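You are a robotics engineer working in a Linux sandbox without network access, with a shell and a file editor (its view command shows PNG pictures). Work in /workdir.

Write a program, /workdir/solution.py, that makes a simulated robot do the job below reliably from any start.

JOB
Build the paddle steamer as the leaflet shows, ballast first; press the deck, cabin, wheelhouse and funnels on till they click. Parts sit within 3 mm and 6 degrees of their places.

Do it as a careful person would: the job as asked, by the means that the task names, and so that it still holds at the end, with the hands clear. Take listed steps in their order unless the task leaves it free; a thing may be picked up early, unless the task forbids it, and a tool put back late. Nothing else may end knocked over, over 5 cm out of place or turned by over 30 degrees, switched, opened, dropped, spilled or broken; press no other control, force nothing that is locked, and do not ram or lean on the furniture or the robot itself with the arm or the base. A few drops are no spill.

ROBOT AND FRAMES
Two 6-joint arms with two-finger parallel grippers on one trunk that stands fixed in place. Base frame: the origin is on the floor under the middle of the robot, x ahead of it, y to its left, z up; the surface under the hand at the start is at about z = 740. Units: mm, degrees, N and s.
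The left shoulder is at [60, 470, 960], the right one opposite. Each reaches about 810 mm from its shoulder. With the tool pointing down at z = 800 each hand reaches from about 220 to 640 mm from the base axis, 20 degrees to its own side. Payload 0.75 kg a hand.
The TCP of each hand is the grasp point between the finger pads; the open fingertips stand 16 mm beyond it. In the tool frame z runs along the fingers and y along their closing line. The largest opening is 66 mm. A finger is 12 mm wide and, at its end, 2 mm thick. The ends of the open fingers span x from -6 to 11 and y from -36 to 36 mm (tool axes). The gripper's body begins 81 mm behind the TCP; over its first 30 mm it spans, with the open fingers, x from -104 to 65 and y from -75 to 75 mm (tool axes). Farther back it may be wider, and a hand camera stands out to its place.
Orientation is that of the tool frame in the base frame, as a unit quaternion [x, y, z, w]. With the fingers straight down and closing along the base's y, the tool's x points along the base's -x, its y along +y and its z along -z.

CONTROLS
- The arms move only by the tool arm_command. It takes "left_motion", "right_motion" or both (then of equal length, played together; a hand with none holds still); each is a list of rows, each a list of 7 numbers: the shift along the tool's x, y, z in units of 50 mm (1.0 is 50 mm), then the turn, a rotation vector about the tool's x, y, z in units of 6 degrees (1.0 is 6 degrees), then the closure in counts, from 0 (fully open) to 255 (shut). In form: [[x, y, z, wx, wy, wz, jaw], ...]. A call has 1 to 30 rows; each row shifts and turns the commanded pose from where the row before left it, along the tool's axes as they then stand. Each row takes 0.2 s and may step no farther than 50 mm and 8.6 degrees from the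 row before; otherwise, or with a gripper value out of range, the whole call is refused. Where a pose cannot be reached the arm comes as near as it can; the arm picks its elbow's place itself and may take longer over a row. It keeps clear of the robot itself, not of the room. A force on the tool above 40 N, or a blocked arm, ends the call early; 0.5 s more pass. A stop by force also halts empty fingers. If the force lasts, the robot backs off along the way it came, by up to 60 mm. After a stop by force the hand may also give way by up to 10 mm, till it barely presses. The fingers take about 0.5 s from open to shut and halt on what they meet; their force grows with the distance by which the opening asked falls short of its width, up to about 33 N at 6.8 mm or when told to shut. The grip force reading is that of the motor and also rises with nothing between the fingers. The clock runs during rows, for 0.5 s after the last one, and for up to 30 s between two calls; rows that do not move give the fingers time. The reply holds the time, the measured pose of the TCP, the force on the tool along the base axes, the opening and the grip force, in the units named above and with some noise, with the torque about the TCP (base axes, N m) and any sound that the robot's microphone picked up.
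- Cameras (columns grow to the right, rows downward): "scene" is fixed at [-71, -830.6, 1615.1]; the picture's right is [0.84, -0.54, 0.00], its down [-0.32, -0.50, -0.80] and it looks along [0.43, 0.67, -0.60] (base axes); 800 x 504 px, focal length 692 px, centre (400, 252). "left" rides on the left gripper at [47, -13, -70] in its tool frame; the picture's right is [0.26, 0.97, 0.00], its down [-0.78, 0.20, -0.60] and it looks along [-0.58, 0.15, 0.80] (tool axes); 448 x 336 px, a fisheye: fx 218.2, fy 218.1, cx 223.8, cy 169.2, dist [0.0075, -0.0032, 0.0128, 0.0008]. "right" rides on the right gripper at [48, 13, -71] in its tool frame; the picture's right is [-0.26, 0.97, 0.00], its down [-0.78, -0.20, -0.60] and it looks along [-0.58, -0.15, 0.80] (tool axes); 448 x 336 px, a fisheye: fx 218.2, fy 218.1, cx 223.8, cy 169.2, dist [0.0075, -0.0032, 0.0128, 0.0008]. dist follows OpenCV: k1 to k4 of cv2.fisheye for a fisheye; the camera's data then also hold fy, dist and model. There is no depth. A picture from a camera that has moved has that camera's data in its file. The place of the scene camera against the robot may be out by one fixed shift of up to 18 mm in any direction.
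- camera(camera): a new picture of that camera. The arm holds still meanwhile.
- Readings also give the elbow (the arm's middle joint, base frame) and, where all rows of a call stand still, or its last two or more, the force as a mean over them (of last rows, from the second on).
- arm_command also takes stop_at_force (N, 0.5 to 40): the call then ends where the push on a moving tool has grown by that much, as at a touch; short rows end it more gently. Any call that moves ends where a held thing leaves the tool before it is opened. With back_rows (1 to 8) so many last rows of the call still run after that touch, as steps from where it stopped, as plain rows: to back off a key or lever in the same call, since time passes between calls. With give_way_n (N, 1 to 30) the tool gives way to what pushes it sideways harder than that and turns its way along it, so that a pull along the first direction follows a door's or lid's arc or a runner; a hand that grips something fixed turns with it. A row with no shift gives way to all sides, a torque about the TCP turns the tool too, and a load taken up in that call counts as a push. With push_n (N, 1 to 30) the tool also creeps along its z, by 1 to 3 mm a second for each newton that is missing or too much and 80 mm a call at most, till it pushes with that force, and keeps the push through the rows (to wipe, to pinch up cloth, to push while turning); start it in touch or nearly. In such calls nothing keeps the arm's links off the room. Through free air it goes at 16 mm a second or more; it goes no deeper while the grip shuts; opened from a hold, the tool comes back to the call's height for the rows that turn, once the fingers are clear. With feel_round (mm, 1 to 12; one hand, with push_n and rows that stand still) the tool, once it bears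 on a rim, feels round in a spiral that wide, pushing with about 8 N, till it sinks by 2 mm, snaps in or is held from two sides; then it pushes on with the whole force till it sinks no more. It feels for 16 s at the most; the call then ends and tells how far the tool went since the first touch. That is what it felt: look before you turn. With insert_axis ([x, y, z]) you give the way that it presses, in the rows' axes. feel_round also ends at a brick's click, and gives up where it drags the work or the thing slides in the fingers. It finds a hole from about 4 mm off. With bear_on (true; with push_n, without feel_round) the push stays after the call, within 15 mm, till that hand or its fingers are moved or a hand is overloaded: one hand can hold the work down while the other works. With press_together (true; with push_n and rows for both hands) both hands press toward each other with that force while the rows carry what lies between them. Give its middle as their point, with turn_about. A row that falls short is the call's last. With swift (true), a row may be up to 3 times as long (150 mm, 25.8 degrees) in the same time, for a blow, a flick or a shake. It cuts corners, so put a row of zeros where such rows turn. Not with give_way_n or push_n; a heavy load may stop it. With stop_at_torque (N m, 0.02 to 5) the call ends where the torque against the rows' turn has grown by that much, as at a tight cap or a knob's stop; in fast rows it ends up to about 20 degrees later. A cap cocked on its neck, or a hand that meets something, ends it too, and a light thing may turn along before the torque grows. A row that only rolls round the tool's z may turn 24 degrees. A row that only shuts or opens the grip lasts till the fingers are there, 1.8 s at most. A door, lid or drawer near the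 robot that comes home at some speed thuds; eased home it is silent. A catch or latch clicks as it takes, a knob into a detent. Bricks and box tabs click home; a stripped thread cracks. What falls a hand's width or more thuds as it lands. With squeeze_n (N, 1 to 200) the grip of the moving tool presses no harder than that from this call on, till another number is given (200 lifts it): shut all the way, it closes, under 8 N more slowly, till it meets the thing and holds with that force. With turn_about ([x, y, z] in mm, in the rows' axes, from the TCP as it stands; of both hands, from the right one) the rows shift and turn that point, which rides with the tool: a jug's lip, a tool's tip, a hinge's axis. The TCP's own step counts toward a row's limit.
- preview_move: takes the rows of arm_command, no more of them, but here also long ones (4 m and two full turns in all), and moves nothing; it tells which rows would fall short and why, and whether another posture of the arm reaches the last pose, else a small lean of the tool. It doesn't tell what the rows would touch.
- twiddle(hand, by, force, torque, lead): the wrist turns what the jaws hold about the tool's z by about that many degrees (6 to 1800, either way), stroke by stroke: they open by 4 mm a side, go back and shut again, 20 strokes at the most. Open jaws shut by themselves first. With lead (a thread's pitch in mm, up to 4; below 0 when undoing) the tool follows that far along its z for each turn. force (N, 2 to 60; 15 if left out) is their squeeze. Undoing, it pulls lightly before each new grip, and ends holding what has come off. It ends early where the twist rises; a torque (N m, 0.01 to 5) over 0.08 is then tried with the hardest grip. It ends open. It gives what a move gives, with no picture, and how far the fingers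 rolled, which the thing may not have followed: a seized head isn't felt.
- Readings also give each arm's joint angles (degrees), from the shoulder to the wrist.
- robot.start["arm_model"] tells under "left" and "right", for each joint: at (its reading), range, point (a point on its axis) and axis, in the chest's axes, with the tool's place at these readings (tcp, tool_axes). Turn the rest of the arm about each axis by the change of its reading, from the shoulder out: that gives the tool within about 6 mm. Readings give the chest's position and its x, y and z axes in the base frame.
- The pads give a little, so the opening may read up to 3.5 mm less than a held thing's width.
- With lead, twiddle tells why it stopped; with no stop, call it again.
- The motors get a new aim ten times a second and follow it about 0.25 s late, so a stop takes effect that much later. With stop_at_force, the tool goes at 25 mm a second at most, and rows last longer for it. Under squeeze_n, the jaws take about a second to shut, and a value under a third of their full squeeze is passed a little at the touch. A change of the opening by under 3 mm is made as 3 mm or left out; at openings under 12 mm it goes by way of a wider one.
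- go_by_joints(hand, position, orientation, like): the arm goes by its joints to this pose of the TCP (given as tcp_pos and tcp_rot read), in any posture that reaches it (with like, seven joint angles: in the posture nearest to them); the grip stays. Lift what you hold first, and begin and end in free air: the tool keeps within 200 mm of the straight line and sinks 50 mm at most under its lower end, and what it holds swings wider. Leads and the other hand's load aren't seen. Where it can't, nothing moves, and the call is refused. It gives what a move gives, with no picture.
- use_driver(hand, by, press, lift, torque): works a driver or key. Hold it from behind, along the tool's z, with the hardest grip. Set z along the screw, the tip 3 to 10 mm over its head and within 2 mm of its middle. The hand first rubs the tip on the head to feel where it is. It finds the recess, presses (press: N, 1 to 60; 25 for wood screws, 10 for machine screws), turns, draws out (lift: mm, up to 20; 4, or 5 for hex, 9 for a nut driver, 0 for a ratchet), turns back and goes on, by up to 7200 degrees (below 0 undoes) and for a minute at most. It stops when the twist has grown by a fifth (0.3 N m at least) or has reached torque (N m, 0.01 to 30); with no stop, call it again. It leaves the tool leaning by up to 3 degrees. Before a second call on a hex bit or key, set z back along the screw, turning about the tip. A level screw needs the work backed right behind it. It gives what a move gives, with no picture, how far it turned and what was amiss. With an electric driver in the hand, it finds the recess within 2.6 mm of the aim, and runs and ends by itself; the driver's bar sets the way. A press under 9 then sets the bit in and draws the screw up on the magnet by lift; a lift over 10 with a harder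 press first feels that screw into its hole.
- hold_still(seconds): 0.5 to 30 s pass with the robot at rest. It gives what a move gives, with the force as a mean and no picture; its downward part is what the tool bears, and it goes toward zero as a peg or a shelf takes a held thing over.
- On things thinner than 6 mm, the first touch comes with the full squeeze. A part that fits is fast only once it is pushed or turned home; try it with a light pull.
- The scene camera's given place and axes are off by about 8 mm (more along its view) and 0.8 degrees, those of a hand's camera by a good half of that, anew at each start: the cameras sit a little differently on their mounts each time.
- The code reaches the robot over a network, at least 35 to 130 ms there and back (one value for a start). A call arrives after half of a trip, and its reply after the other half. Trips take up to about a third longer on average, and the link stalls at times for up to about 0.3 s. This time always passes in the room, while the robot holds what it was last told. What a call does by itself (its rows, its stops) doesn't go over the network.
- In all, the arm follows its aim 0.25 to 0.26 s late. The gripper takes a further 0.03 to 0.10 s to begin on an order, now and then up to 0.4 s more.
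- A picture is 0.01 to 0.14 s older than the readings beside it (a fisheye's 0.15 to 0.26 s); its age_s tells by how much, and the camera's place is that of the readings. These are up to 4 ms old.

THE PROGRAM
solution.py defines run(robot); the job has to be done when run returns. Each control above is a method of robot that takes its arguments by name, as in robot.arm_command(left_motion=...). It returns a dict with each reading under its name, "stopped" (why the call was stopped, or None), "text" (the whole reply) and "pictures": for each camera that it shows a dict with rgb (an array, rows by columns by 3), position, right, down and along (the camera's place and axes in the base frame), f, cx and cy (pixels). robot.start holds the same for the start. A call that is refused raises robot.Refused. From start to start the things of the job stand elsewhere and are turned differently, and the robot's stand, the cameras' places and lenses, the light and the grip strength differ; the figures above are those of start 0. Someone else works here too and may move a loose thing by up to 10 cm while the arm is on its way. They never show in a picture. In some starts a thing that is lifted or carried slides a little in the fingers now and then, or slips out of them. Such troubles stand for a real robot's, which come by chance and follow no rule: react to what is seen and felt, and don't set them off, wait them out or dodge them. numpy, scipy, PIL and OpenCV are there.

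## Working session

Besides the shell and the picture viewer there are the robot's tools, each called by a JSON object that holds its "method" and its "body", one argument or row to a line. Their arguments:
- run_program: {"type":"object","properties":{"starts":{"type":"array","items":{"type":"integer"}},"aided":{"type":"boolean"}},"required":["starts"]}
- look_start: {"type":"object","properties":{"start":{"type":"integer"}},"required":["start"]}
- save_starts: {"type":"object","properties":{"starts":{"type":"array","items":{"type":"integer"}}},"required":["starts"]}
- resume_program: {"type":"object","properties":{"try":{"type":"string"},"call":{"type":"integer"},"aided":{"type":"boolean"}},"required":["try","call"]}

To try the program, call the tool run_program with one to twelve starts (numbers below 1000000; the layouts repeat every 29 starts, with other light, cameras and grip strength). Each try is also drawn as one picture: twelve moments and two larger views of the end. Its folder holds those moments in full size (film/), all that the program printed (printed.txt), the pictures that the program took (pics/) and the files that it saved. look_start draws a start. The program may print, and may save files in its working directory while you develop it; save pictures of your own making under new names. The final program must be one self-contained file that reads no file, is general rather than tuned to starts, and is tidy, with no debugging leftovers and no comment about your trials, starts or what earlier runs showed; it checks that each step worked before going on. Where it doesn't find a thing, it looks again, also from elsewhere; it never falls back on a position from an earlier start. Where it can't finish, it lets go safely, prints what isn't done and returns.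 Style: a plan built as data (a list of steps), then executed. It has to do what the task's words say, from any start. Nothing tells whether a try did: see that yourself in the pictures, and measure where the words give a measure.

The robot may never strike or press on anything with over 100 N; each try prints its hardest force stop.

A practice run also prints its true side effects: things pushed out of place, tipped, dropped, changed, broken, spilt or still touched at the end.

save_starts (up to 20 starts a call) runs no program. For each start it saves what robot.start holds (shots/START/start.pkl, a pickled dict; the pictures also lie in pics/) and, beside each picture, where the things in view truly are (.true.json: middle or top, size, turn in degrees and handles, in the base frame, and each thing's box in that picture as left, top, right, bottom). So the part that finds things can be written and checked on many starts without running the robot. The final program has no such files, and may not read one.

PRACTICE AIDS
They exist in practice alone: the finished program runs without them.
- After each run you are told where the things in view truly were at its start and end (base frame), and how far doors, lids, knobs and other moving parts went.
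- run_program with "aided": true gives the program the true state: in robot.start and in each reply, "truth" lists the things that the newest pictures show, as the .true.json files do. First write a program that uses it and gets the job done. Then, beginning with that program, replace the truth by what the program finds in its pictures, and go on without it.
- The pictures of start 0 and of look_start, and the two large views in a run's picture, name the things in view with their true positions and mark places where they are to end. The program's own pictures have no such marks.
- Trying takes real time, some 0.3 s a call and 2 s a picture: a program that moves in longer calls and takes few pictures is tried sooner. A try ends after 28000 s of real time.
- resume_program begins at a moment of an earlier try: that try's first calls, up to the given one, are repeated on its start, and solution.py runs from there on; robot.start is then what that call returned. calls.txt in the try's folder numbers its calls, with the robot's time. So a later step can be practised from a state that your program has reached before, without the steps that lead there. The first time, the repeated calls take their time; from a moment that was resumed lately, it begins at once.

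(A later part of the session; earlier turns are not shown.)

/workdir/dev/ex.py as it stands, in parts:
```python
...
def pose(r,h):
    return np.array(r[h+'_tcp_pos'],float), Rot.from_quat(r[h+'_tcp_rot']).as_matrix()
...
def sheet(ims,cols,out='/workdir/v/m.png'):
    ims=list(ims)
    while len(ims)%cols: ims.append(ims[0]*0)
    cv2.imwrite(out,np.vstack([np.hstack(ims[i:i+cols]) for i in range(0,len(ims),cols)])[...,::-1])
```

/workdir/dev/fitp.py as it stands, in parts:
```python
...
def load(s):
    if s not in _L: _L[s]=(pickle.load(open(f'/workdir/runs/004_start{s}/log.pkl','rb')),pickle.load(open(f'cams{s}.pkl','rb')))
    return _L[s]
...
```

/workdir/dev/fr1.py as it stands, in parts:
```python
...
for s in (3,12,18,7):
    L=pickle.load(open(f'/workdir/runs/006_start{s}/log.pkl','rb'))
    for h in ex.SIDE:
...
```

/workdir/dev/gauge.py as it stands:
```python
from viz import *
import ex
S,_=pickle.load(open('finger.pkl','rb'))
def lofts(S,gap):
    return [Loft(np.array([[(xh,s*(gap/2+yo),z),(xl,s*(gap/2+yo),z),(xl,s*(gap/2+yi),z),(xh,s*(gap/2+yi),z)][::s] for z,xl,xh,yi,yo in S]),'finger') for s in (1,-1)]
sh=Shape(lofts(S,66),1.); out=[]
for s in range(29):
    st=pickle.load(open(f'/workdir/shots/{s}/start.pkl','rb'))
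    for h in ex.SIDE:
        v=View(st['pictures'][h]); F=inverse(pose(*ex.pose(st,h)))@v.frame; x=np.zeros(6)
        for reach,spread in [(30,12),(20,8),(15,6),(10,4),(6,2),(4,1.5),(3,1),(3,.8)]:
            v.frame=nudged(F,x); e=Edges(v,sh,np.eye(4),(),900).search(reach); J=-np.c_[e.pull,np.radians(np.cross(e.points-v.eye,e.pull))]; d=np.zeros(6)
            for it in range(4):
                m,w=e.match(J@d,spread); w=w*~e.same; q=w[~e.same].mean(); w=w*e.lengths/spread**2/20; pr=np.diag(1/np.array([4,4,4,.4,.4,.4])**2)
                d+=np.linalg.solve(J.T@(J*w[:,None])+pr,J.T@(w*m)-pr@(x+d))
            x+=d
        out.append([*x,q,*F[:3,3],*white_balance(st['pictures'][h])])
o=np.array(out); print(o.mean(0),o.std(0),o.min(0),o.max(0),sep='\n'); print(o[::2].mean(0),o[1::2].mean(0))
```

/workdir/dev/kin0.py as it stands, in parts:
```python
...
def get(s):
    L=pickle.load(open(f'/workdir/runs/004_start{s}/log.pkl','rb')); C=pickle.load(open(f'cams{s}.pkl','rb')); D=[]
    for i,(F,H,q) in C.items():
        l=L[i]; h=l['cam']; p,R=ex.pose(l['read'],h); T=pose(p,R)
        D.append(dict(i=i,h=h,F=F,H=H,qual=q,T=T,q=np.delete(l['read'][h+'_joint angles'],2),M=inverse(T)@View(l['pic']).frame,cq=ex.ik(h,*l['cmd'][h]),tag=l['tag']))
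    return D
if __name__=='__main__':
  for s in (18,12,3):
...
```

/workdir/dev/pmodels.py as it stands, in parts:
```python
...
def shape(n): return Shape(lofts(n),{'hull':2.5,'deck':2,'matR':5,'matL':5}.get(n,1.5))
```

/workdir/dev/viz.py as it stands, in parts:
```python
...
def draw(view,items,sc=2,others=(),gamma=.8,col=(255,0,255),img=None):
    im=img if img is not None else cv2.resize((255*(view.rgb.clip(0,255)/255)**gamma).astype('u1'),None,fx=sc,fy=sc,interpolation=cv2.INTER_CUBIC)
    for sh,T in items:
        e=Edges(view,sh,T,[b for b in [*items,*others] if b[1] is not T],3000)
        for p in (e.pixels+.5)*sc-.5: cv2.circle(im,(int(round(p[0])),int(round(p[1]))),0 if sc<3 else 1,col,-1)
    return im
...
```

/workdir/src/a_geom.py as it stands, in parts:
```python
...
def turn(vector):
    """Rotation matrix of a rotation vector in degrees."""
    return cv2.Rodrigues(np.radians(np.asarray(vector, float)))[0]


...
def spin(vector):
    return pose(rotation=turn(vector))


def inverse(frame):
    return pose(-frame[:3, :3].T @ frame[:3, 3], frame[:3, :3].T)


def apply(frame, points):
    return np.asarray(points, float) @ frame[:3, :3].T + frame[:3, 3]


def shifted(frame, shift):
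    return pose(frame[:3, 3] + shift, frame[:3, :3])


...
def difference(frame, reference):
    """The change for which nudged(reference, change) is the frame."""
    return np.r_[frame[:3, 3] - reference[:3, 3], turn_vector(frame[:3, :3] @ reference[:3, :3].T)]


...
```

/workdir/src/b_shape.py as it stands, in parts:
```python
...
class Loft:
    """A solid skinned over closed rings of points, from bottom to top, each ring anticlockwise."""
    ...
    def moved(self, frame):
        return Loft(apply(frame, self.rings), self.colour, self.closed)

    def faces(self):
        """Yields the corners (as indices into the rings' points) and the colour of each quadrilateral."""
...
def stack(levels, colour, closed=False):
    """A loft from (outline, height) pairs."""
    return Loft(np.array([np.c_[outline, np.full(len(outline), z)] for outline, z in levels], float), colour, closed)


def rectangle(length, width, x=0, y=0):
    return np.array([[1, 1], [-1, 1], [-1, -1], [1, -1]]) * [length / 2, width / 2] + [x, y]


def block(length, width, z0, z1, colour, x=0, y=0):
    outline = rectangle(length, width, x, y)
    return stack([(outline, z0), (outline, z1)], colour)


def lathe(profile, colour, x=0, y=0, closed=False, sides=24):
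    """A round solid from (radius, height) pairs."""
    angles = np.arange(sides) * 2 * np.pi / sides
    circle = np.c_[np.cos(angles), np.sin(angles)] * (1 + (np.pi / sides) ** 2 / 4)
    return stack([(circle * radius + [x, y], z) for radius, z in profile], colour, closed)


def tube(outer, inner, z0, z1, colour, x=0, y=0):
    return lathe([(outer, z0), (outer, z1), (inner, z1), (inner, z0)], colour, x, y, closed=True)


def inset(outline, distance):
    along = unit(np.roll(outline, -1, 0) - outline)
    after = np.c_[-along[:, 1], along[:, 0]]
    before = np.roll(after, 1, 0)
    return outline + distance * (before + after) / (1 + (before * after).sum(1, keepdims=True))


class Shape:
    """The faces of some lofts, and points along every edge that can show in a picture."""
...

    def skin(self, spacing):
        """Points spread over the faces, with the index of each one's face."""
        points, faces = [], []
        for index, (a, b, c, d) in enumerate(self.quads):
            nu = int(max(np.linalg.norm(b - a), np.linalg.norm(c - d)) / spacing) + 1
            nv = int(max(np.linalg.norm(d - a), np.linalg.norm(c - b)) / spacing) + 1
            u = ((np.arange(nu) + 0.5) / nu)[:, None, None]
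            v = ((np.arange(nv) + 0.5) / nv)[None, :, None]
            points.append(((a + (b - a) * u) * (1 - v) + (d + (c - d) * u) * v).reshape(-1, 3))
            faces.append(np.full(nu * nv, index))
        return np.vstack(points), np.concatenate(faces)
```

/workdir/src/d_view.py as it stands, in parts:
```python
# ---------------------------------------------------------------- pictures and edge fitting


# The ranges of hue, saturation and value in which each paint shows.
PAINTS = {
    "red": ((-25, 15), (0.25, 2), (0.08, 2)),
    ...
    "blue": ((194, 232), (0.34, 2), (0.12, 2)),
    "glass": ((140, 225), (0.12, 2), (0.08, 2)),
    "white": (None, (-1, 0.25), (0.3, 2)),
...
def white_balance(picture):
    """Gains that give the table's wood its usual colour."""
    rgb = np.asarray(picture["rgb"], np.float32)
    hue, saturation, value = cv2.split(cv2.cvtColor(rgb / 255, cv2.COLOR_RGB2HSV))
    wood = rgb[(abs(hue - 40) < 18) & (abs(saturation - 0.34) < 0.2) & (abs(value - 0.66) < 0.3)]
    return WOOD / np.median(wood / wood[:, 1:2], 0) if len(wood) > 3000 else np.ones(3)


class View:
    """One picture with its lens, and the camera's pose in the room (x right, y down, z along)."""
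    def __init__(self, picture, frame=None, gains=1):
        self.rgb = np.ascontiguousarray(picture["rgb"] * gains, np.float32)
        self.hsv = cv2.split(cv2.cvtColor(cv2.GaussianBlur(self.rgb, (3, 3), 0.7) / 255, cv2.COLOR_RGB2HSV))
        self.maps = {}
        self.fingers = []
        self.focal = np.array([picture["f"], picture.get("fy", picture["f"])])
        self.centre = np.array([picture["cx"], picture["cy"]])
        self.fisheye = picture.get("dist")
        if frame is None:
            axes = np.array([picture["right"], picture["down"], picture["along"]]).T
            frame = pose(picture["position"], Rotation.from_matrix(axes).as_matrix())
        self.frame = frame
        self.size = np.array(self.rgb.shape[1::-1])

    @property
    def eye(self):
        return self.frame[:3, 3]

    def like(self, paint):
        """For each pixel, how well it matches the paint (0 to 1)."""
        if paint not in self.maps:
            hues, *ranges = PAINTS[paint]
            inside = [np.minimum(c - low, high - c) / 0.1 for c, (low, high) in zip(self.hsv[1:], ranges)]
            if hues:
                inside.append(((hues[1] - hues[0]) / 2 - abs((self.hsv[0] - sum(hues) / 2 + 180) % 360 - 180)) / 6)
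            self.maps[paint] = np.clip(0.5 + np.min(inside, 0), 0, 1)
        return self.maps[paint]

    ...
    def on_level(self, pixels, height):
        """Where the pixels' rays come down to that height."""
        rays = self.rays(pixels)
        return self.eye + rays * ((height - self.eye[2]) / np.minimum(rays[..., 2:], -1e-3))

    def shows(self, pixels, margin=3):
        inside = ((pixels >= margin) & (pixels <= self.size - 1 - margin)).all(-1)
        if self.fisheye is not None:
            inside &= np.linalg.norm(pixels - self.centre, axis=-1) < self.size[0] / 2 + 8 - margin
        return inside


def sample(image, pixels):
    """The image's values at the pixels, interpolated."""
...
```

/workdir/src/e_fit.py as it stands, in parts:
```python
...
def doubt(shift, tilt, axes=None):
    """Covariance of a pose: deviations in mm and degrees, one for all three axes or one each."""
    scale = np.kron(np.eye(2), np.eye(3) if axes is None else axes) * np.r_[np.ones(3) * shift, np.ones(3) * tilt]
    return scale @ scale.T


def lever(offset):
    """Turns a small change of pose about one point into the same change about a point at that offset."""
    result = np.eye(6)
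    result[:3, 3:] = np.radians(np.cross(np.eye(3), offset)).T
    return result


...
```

View /workdir/v/m.png

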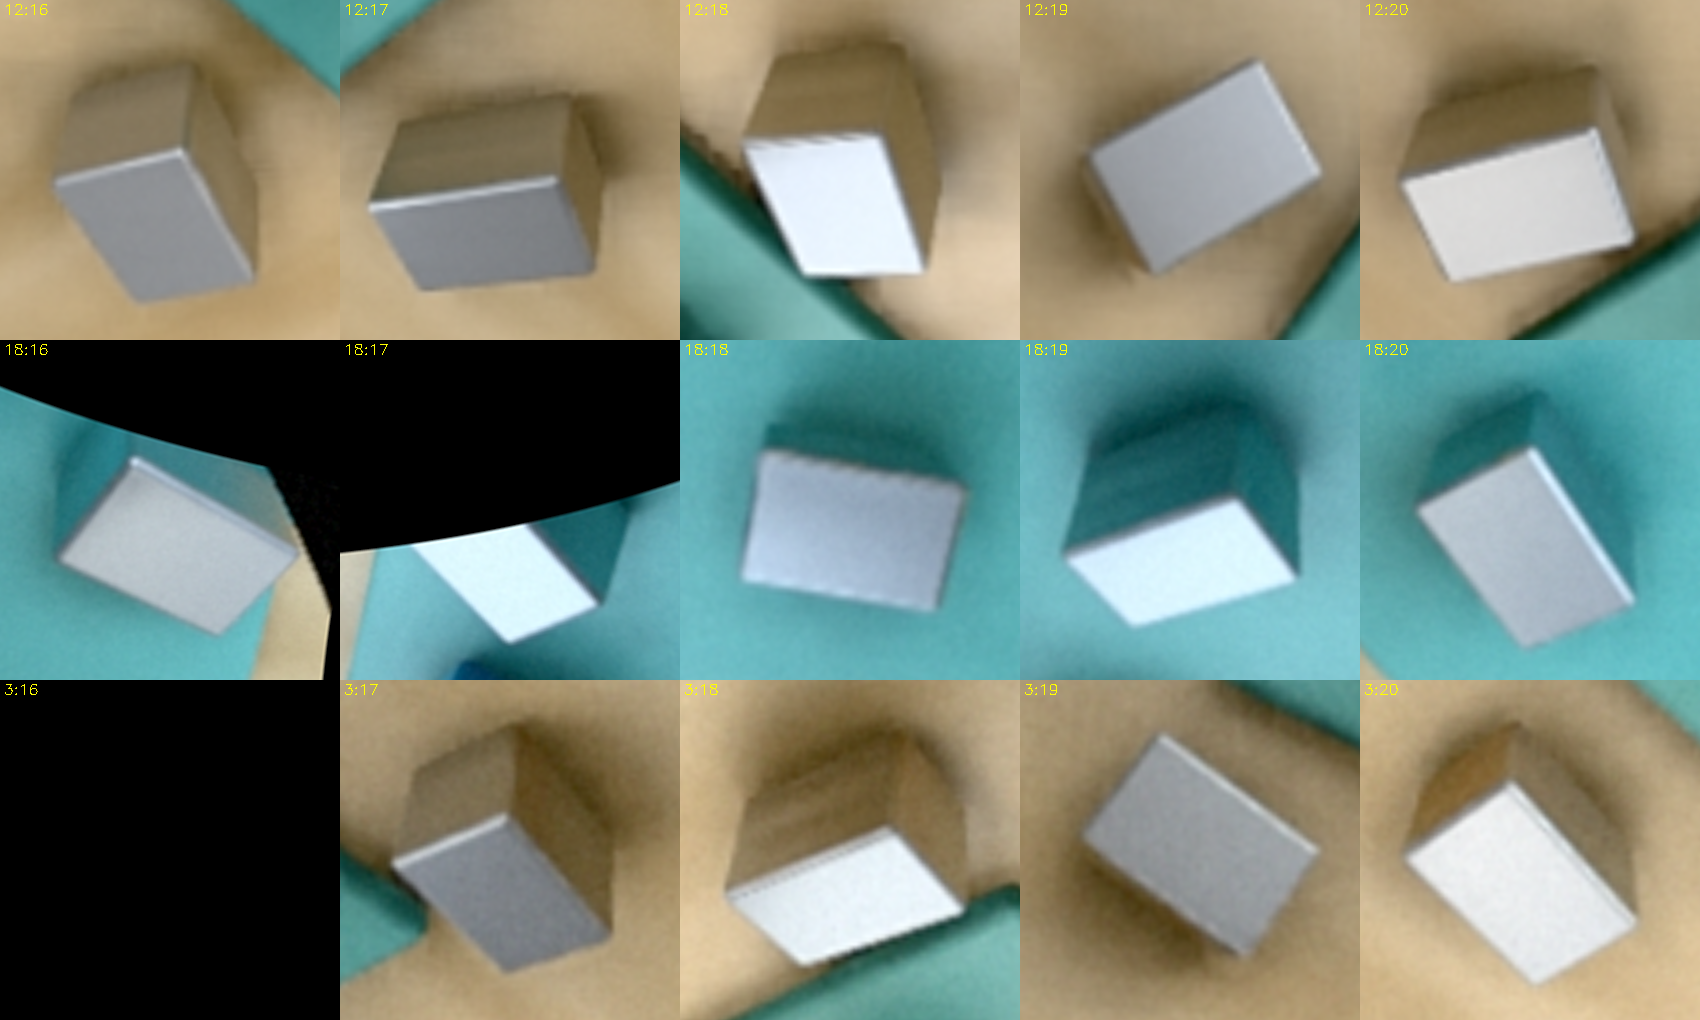

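```bash
cd /workdir
cat > src/c_parts.py <<'EOF'
# Every part has its own axes: x toward the bow, z up from its foot (the deck's from its top face).

HALF_PLAN = [(107, 7), (90, 23.6), (69, 36), (45, 43.5), (19, 46), (-107, 46)]
PLAN = np.array(HALF_PLAN + [(x, -y) for x, y in HALF_PLAN[::-1]], float)
BALLAST_BAYS = (-63, 10)
AXLE = (-141, 0, 29.6)
RIM, FLOOR, DECK, ROOF = 34.1, 2.5, 37.1, 29.2
BOARD = 8


def decal(outline, paint, normal, at):
    return stack([(outline, -0.3), (outline, 0.05)], paint).moved(pose(at, np.c_[np.cross(Z, normal), Z, normal]))


def hull_lofts():
    inner = inset(PLAN, 3.5)
    lofts = [stack([(PLAN * [0.955, 0.85], 0), (PLAN, 22), (PLAN, RIM), (inner, RIM), (inset(PLAN, 4.1), FLOOR)], "red")]
    for x in BALLAST_BAYS:
        outer, inner = rectangle(36.2, 26.2, x), rectangle(32.4, 22.4, x)
        lofts.append(stack([(outer, FLOOR), (outer, 9), (inner, 9), (inner, FLOOR)], "red", closed=True))
    profile = [(-155, 41), (-148.1, 41), (-144.8, 35), (-144.7, 27), (-137.3, 27), (-137.2, 35), (-133.9, 41),
               (-127.1, 41), (-121.1, 27), (-107, 27)]
    for y in (33, -33):
        rings = [[(x, y + 2.85, z), (x, y - 2.85, z), (x, y - 2.85, 13), (x, y + 2.85, 13)] for x, z in profile]
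        lofts.append(Loft(np.array(rings), "red"))
    return lofts


def deck_lofts():
    lofts = [stack([(PLAN, -3), (PLAN, 0)], "tan"), block(80.3, 38.3, 0, 16, "tan", -24), tube(8.1, 5.7, 0, 16, "tan", 78)]
    for side in (1, -1):
        lofts.append(lathe([(4.3, 0), (4.3, 14.3), (3, 16.2)], "tan", -88, 24 * side, sides=16))
        lofts.append(tube(13, 11.2, 0, 6.6, "tan", 44, 22 * side))
    return lofts


def cabin_lofts():
    lofts = [block(88, 45.5, 0, ROOF, "white"), block(20.3, 28.3, ROOF, 38.5, "white", 28.3)]
    lofts += [lathe([(6.35, ROOF), (6.35, 42.2), (5.15, 44)], "white", x) for x in (-31.2, -4)]
    porthole = lathe([(4.5, 0)], "glass", sides=12).rings[0, :, :2]
    return lofts + [decal(porthole, "glass", side * Y, (k * 22.1, side * 22.75, 13.8))
                    for side in (1, -1) for k in (-1.5, -0.5, 0.5, 1.5)]


def wheelhouse_lofts():
    lofts = [block(27.4, 35.5, 0, 27, "blue"), block(31, 39, 27, 30, "blue")]
    for side in (1, -1):
        lofts.append(decal(rectangle(19.9, 10.6), "pane", side * Y, (0, side * 17.75, 15.6)))
        lofts += [decal(rectangle(12.4, 10.6), "pane", side * X, (side * 13.7, y, 15.6)) for y in (9.2, -9.2)]
    return lofts


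def wheel_lofts():
    """The wheel's z is its axle, and its origin the middle."""
    lofts = [lathe([(25.2, -22), (25.2, 22)], "yellow"), lathe([(2.6, -39.2), (2.6, 39.2)], "steel", sides=12)]
    for low, high, radius, sides in ((22, 25.3, 26, 36), (25.3, 28.7, 5.8, 12)):
        lofts += [lathe([(radius, z0), (radius, z1)], "yellow", sides=sides) for z0, z1 in ((low, high), (-high, -low))]
    return lofts


def lifebuoy_lofts():
    profile = [(10.3 + 4.7 * np.sin(angle), 4.9 - 4.9 * np.cos(angle)) for angle in np.arange(12) * np.pi / 6]
    return [lathe(profile, "buoy", closed=True)]


def pennant_lofts():
    flag = np.array([(5.5, 3.3), (29.5, 12.6), (5.5, 20.2)])
    return [tube(6, 4.2, 0, 21.8, "red"), stack([(flag, -1), (flag, 1)], "red").moved(spin(Z * 180) @ spin(X * 90))]


# Levels of a finger along the tool's z: z, its x from and to, and its y from and to beyond half the opening.
FINGER = np.array([
    [-81, -20, 18.5, 8.1, 27.2], [-58.7, -19.5, 18.6, 8, 27.1], [-55.5, -26.1, 24.4, 7.6, 26.9],
    [-50.2, -26.5, 27.2, 7, 26.4], [-45.2, -24.2, 26.7, 6.3, 25.9], [-35.1, -20.4, 18.4, 5.2, 24.6],
    [-10, -11.4, 13.3, 2.75, 13.9], [16, -1.5, 8.4, -0.1, 1.7]])


def fingers(opening, spare=0.0):
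    levels = FINGER + np.array([0, -spare, spare, opening / 2 - spare, opening / 2 + spare])
    return Shape([Loft(np.array([[(x1, s * y1, z), (x0, s * y1, z), (x0, s * y0, z), (x1, s * y0, z)][::s]
                                 for z, x0, x1, y0, y1 in levels]), "finger") for s in (1, -1)], 2)


@dataclass
class Kind:
    name: str
    lofts: list
    paint: str
    rests: tuple = ((0, 0, 0),)     # the turns in which it can lie on a table, the usual one first
    folds: int = 1                  # how often it repeats round its z; 0 if it is round
    flips: bool = False             # it is the same upside down
    foot: float = 0                 # how far it reaches down beyond what shows of it

    def __post_init__(self):
        self.shape = Shape(self.lofts, np.clip(np.ptp(self.lofts[0].rings[..., 0]) / 80, 1.2, 4))
        self.skin = np.vstack([self.shape.skin(3 + self.shape.radius / 40), self.shape.corners])
        self.skin = self.skin[np.unique(np.round(self.skin / 2.5), axis=0, return_index=True)[1]]

    def lowest(self, frame):
        return apply(frame, self.shape.corners)[:, 2].min() - self.foot

    def middle(self, frame):
        return apply(frame, self.shape.middle)

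    def resting(self, rotation, spot):
        """Its pose in that attitude, with its middle over the spot and its lowest point at the spot's height."""
        frame = pose(rotation=rotation)
        return shifted(frame, spot - np.r_[self.middle(frame)[:2], self.lowest(frame)])

    def twins(self, steps=24):
        """The turns that leave it looking the same."""
        count, middle = self.folds or steps, pose(self.shape.middle * Z)
        return np.array([spin(Z * 360 * k / count) @ middle @ spin(X * flip) @ inverse(middle)
                         for flip in (0, 180)[:1 + self.flips] for k in range(count)])


UPRIGHT, ON_SIDE, ON_END, INVERTED = (0, 0, 0), (90, 0, 0), (0, 90, 0), (180, 0, 0)
KINDS = {kind.name: kind for kind in [
    Kind("board", [block(260, 320, 0, BOARD, "teal")], "teal", folds=2),
    Kind("hull", hull_lofts(), "red"),
    Kind("ballast", [block(29.8, 19.8, 0, 20.3, "steel")], "steel", (UPRIGHT, ON_END), folds=2, flips=True),
    Kind("wheel", wheel_lofts(), "yellow", (ON_SIDE, (30, 0, 0)), folds=0, flips=True),
    Kind("deck", deck_lofts(), "tan", foot=7),
    Kind("barrel", [lathe([(8.95, 0), (10.1, 8.7), (10.1, 10.9), (10.1, 17.1), (10.1, 19.3), (8.95, 28)],
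                          lambda band, sector: "hoop" if band in (1, 3) else "green")],
         "green", (UPRIGHT, ON_SIDE), folds=0, flips=True),
    Kind("lifebuoy", lifebuoy_lofts(), "buoy", folds=0, flips=True),
    Kind("cabin", cabin_lofts(), "white", (UPRIGHT, ON_SIDE, (-90, 0, 0))),
    Kind("funnel", [lathe([(7.4, 15), (7.4, 0), (10, 0), (10, 35.6), (6.7, 35.6), (6.7, 43.5), (5.25, 46)], "yellow")],
         "yellow", (UPRIGHT, ON_SIDE, INVERTED), folds=0),
    Kind("wheelhouse", wheelhouse_lofts(), "blue", (UPRIGHT, (86, 0, 0), (0, 86, 0), INVERTED), folds=2),
    Kind("mast", [lathe([(4.5, 0), (4.5, 16), (6, 16), (6, 70.3), (2.9, 70.3), (2.9, 94.5), (1.9, 96)], "brown")],
         "brown", (UPRIGHT, ON_SIDE), folds=0),
    Kind("funnel top", [tube(11, 8.4, 0, 15, "black")], "black", (UPRIGHT, ON_SIDE), folds=0, flips=True),
    Kind("pennant", pennant_lofts(), "red", (UPRIGHT, INVERTED, (82, -8.4, 8.4), (-82, -8.4, -8.4))),
]}
EOF
python3 - <<'EOF'
s=open('/workdir/src/b_shape.py').read()
s=s[:s.index('    def skin(')]+'''    def skin(self, spacing):
        """Points spread over the faces."""
        points = []
        for a, b, c, d in self.quads:
            nu = int(max(np.linalg.norm(b - a), np.linalg.norm(c - d)) / spacing) + 1
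            nv = int(max(np.linalg.norm(d - a), np.linalg.norm(c - b)) / spacing) + 1
            u, v = np.arange(nu)[:, None, None] / nu, np.arange(nv)[None, :, None] / nv
            points.append(((a + (b - a) * u) * (1 - v) + (d + (c - d) * u) * v).reshape(-1, 3))
        return np.vstack(points)


# ---------------------------------------------------------------- the parts

'''
open('/workdir/src/b_shape.py','w').write(s)
s=open('/workdir/src/c_parts.py').read()
s+='\n\n# ---------------------------------------------------------------- pictures and edge fitting\n\n'
open('/workdir/src/c_parts.py','w').write(s)
s=open('/workdir/src/d_view.py').read()
s=s.replace('''    "glass": ((140''','''    "pane": (None, (-1, 0.6), (0.2, 2)),
    "hoop": (None, (-1, 2), (-1, 0.33)),
    "glass": ((140''')
s=s.replace('''        if paint not in self.maps:
            hues''','''        if paint == "buoy" and paint not in self.maps:
            near = cv2.dilate(self.like("orange"), np.ones((21, 21)))
            both = np.maximum(self.like("orange"), self.like("white") * near)
            self.maps[paint] = cv2.morphologyEx(both, cv2.MORPH_CLOSE, np.ones((4, 4)))
        if paint not in self.maps:
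            hues''')
open('/workdir/src/d_view.py','w').write(s)
EOF
cat > src/f_search.py <<'EOF'
def silhouette(kind, frame, project, size):
    """A picture of the part's lofts, each in its own grey."""
    image = np.zeros(size, np.uint8)
    for number, loft in enumerate(kind.lofts):
        corners = np.round(project(apply(frame, loft.rings.reshape(-1, 3))) * 16).astype(np.int32)
        cv2.fillConvexPoly(image, cv2.convexHull(corners), 200 if number else 100, cv2.LINE_8, 4)
    return image


def grain(image, softness):
    """The strength and direction of an image's edges, in two channels that ignore which side is brighter."""
    image = np.atleast_3d(cv2.GaussianBlur(image.astype(np.float32), (0, 0), 0.7))
    across, down = (np.atleast_3d(cv2.Sobel(image, -1, *order)) / 8 for order in ((1, 0), (0, 1)))
    power = (across ** 2 + down ** 2).mean(2, keepdims=True)
    return np.dstack([(across ** 2 - down ** 2).mean(2), (2 * across * down).mean(2)]) / (power + softness ** 2)


def guesses(view, kind, spot, span, count, rests=None):
    """The poses, lying within the span of a spot on a level surface, that best explain the picture there."""
    cell = kind.shape.radius / (26 if kind.shape.radius > 100 else 15)
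    level = spot + Z * min(kind.shape.radius / 2, 14)
    slant = np.linalg.norm(level - view.eye) / max(view.eye[2] - level[2], 1)
    half = int(kind.shape.radius * min(slant, 2.2) * 1.15 / cell) + 3
    slack = int(span / cell) + 1
    steps = np.arange(-half - slack, half + slack + 1) * cell
    pixels = view.project(level + steps[None, :, None] * X + steps[:, None, None] * Y)
    open_ = view.shows(pixels) * sample(view.open, pixels)
    paint = (sample(view.like(kind.paint), pixels) - 0.5) * open_
    colour = sample(view.rgb, pixels)
    lines = cv2.GaussianBlur(grain(np.log(colour + 30), 0.03) * cv2.erode(open_, np.ones((5, 5)))[..., None], (0, 0), 1)
    scene = np.dstack([paint, lines]).astype(np.float32)

    def project(points):
        rays = points - view.eye
        flat = view.eye + rays * ((level[2] - view.eye[2]) / np.minimum(rays[:, 2:], -1))
        return np.clip((flat - level)[:, :2] / cell + half, -1000, 1000)

    found = []
    for rest in rests or kind.rests:
        standing = abs(turn(rest)[2, 2]) > 0.99
        arc = 360 / (kind.folds or 360) if standing else 180 if kind.flips and abs(turn(rest)[2, 2]) < 0.1 else 360
        for yaw in np.arange(0, arc, 5 if kind.shape.radius > 100 else 15):
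            frame = kind.resting(turn(Z * yaw) @ turn(rest), spot)
            drawn = silhouette(kind, frame, project, (2 * half + 1,) * 2)
            inside = (drawn > 0).astype(np.float32)
            ring = cv2.dilate(inside, np.ones((5, 5))) - inside
            edges = grain(drawn, 8)
            if kind.paint == "steel":       # only its top shows the metal; the sides mirror the table
                top = pose(Z * (kind.middle(frame)[2] * 2 - spot[2]) * 0.99, np.diag([1, 1, 0.01])) @ frame
                inside = (silhouette(kind, top, project, drawn.shape) > 0).astype(np.float32)
                ring = cv2.dilate(inside, np.ones((5, 5))) - inside
            region = inside / (inside.sum() + 1) - ring / (ring.sum() + 1)
            template = np.dstack([region * (0.4 if kind.paint == "tan" else 1), edges / ((edges ** 2).sum() + 1)])
            scores = cv2.matchTemplate(scene, template.astype(np.float32), cv2.TM_CCORR)
            _, score, _, (column, row) = cv2.minMaxLoc(scores)
            found.append((score, rest, yaw, shifted(frame, np.array([column - slack, row - slack, 0]) * cell)))
    best = []
    for score, rest, yaw, frame in sorted(found, key=lambda entry: -entry[0]):
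        if not any(rest == r and abs((yaw - y + 180) % 360 - 180) < 25
                   and np.linalg.norm(kind.middle(frame) - kind.middle(f)) < kind.shape.radius / 2 for _, r, y, f in best):
            best.append((score, rest, yaw, frame))
    return [(score, frame) for score, _, _, frame in best[:count]]
EOF
python3 - <<'EOF'
s=open('/workdir/src/d_view.py').read()
s=s.replace('''        self.size = np.array(self.rgb.shape[1::-1])
''','''        self.size = np.array(self.rgb.shape[1::-1])
        self.open = np.ones(self.rgb.shape[:2], np.float32)     # where no finger is in the way
''')
s=s.replace('''    def like(self, paint):''','''    def add_fingers(self, shape, tool):
        self.fingers = [(shape, tool)]
        share = np.linspace(0, 1, 6)[:, None, None, None]
        borders = shape.quads + (np.roll(shape.quads, -1, 1) - shape.quads) * share
        for border in self.project(apply(tool, borders.transpose(1, 2, 0, 3).reshape(len(shape.quads), -1, 3))):
            cv2.fillPoly(self.open, [np.round(border).astype(np.int32)], 0)
        self.open = cv2.erode(self.open, np.ones((3, 3)))

    def like(self, paint):''')
open('/workdir/src/d_view.py','w').write(s)
EOF
cat > dev/cal0.py <<'EOF'
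from viz import *
import ex
from kin0 import chain,grav
def fit_mount(v,tool,gap):
    f=fit([v],[(fingers(gap),np.eye(4))],tool,lever(tool[:3,3]-v.eye)@doubt(4.5,.3)@lever(tool[:3,3]-v.eye).T,((30,12),(20,8))+FAR[2:],limit=900)
    return inverse(f.frame)@v.frame,f.quality
def blobs(view,paint,z,least):
    n,lab,st,c=cv2.connectedComponentsWithStats(((view.like(paint)*view.open)>.5).astype('u1'))
    out=[]
    for i in range(1,n):
        if st[i,4]<30: continue
        px=np.argwhere(lab==i)[::7,::-1]; P=view.on_level(px,z); d=np.linalg.norm(P-view.eye,axis=1); k=(P[:,0]>150)&(P[:,0]<850)&(abs(P[:,1])<650)
        w=(7*d**3/(view.eye[2]-z)/218**2)*k
        if w.sum()>least: out.append((w.sum(),w@P/w.sum()))
    return sorted(out,key=lambda o:-o[0])
if __name__=='__main__':
  ims=[]
  for s in (3,12,18,7):
    L=pickle.load(open(f'/workdir/runs/006_start{s}/log.pkl','rb')); out=[]; F66=fingers(66,.5)
    for h in ex.SIDE:
        l=[l for l in L if l['tag']=='jaw' and l['cam']==h][0]; gains=white_balance(l['pic']); v=View(l['pic'],gains=gains); tool=pose(*ex.pose(l['read'],h))
        M0=inverse(tool)@v.frame; M,q=fit_mount(v,tool,66); print(s,h,difference(M,M0),round(q,2))
        for l in [l for l in L if l['tag']=='cal' and l['cam']==h]:
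            v=View(l['pic'],gains=gains); tool=v.frame@inverse(M0); v.frame=tool@M; v.add_fingers(F66,tool); t=time.time()
            for name,least in (('hull',4000),('board',20000)):
                K=KINDS[name]
                for a,c in blobs(v,K.paint,752,least)[:2]:
                    if np.linalg.norm(c-v.eye)>420: continue
                    G=guesses(v,K,np.r_[c[:2],740],90,2)
                    f=max((fit([v],[(K.shape,np.eye(4))],g,doubt(15,5),FAR,limit=300) for sc,g in G),key=lambda f:f.quality)
                    f=fit([v],[(K.shape,np.eye(4))],f.frame,doubt(15,5),NEAR,limit=900)
                    out.append(dict(h=h,name=name,tool=tool,M=M,q=np.delete(l['read'][h+'_joint angles'],2),f=f,dir=l['dir'],cam=v.frame))
                    if s==3 and len(out)%7==0: ims.append(draw(v,[(K.shape,f.frame)],1)); cv2.putText(ims[-1],f'{name} {f.quality:.2f} {G[0][0]:.2f}',(100,20),0,.5,(255,255,0))
        print(time.time()-t,' '.join(f"{o['name'][0]}{o['f'].quality:.2f}" for o in out if o['h']==h))
    pickle.dump([{**o,'f':o['f'].__dict__} for o in out],open(f'sight{s}.pkl','wb'))
  sheet(ims[:16],4)
EOF
cd dev; export OMP_NUM_THREADS=1 OPENBLAS_NUM_THREADS=1; time python3 cal0.py
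```

```text
3 left [ 0.44 -4.21 -1.85  0.27  0.34 -0.12] 0.68
0.17618632316589355 h0.47 b0.49 b0.55 h0.47 b0.55 h0.53 b0.17 h0.52 h0.14 h0.51 h0.46 h0.57 h0.56 b0.58 h0.62 h0.40 h0.41 h0.56 h0.58 h0.60 h0.47 b0.33 h0.52 b0.59 h0.54 b0.60 h0.48 h0.08 h0.62 h0.62 h0.48 b0.45 b0.46 b0.53 b0.50 b0.49 b0.58 b0.64 b0.65 b0.59 b0.56 b0.56 b0.45
3 right [-2.15 -7.96  1.27  0.19  0.21 -0.27] 0.72
0.1841902732849121 h0.51 h0.41 h0.50 h0.57 b0.56 h0.56 b0.54 h0.45 h0.52 b0.43 h0.51 b0.44 h0.49 b0.49 b0.45 h0.59 h0.59 h0.52 h0.48 h0.52 h0.55 h0.54 b0.40 h0.51 b0.42 h0.49 h0.49 b0.47 h0.47 b0.46 h0.43 b0.58 b0.55 b0.65 b0.65 b0.64 b0.67 b0.57 b0.59 b0.68 b0.68 b0.68 b0.51
12 left [ 1.54 -0.81 -5.34 -0.3   0.34  0.22] 0.68
0.1641688346862793 h0.57 h0.54 h0.44 h0.68 h0.66 h0.59 b0.60 h0.52 h0.49 h0.52 h0.65 b0.51 h0.63 b0.31 h0.51 h0.64 h0.26 b0.56 h0.62 b0.58 h0.56 h0.58 b0.57 h0.58 b0.55 h0.58 b0.54 h0.50 h0.53 h0.34 b0.65 b0.61 b0.33 b0.41 b0.48 b0.48 b0.47 b0.30 b0.32 b0.64
12 right [-0.29 -0.37  1.67  0.12 -0.18  0.16] 0.75
0.5009899139404297 h0.57 b0.49 h0.57 b0.54 h0.59 b0.58 h0.46 b0.54 h0.47 b0.56 h0.48 h0.59 b0.24 h0.57 b0.51 h0.60 b0.55 h0.47 b0.55 h0.42 b0.48 h0.48 h0.45 b0.15 h0.44 b0.14 h0.57 h0.59 b0.56 h0.57 b0.56 h0.49 h0.44 h0.46 b0.55 h0.52 h0.15 b0.64 h0.44 b0.65 h0.47 b0.62 b0.68 b0.67 b0.63 h0.33 b0.67 h0.35 b0.67 h0.34 b0.66 h0.24 b0.65 h0.21 b0.66 h0.34 b0.68
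18 left [-0.98  2.41  1.42 -0.31 -0.31 -0.13] 0.69
0.18741083145141602 h0.54 h0.55 b0.43 h0.46 b0.45 h0.45 h0.45 h0.57 h0.59 b0.56 h0.57 b0.57 h0.59 h0.44 h0.47 h0.49 h0.50 b0.41 h0.48 b0.42 h0.44 h0.44 h0.42 h0.18 h0.57 b0.11 h0.59 h0.54 b0.47 b0.46 b0.51 b0.38 b0.42 b0.42 b0.48 b0.49 b0.51 b0.17 b0.34 b0.57
18 right [-2.56 -0.26  1.38 -0.01 -0.39 -0.16] 0.7
0.16961979866027832 h0.52 h0.52 b0.42 h0.40 b0.54 h0.49 h0.14 h0.49 h0.07 h0.48 h0.54 h0.57 h0.44 h0.44 h0.44 b0.01 h0.45 h0.52 b0.58 h0.52 b0.57 h0.50 h0.53 b0.52 h0.55 b0.42 h0.47 h0.41 h0.40 h0.45 b0.54 b0.54 b0.61 b0.59 b0.59 b0.62 b0.62 b0.62 b0.61 b0.50 b0.50 b0.58
7 left [ 6.71 -0.04 -3.08  0.02  0.    0.06] 0.72
0.17106127738952637 h0.52 h0.51 h0.45 b0.57 h0.44 b0.50 b0.50 h0.45 b0.47 h0.55 b0.59 h0.44 h0.44 h0.49 b0.60 h0.56 h0.58 h0.52 b0.57 h0.40 h0.41 h0.50 b0.58 h0.48 h0.47 h0.52 b0.59 h0.37 b0.59 h0.43 b0.58 h0.40 h0.17 b0.58 b0.57 b0.46 b0.28 b0.26 b0.51 b0.62 b0.62 b0.49 b0.57 b0.60 b0.58
7 right [ 6.46  3.25 -7.71  0.32  0.16 -0.35] 0.7
0.16013455390930176 h0.46 b0.58 h0.28 b0.57 h0.42 h0.47 h0.42 h0.52 h0.53 h0.48 h0.47 b0.57 h0.46 b0.62 h0.50 b0.60 h0.59 h0.42 h0.44 h0.42 h0.59 h0.59 h0.50 b0.54 h0.41 h0.44 h0.42 h0.37 b0.69 h0.37 b0.69 b0.71 b0.69 b0.69 h0.09 b0.68 b0.61 b0.61 h0.19 b0.69 b0.61 b0.62 b0.68
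real	1m32.340s
user	1m30.751s
sys	0m0.538s
```

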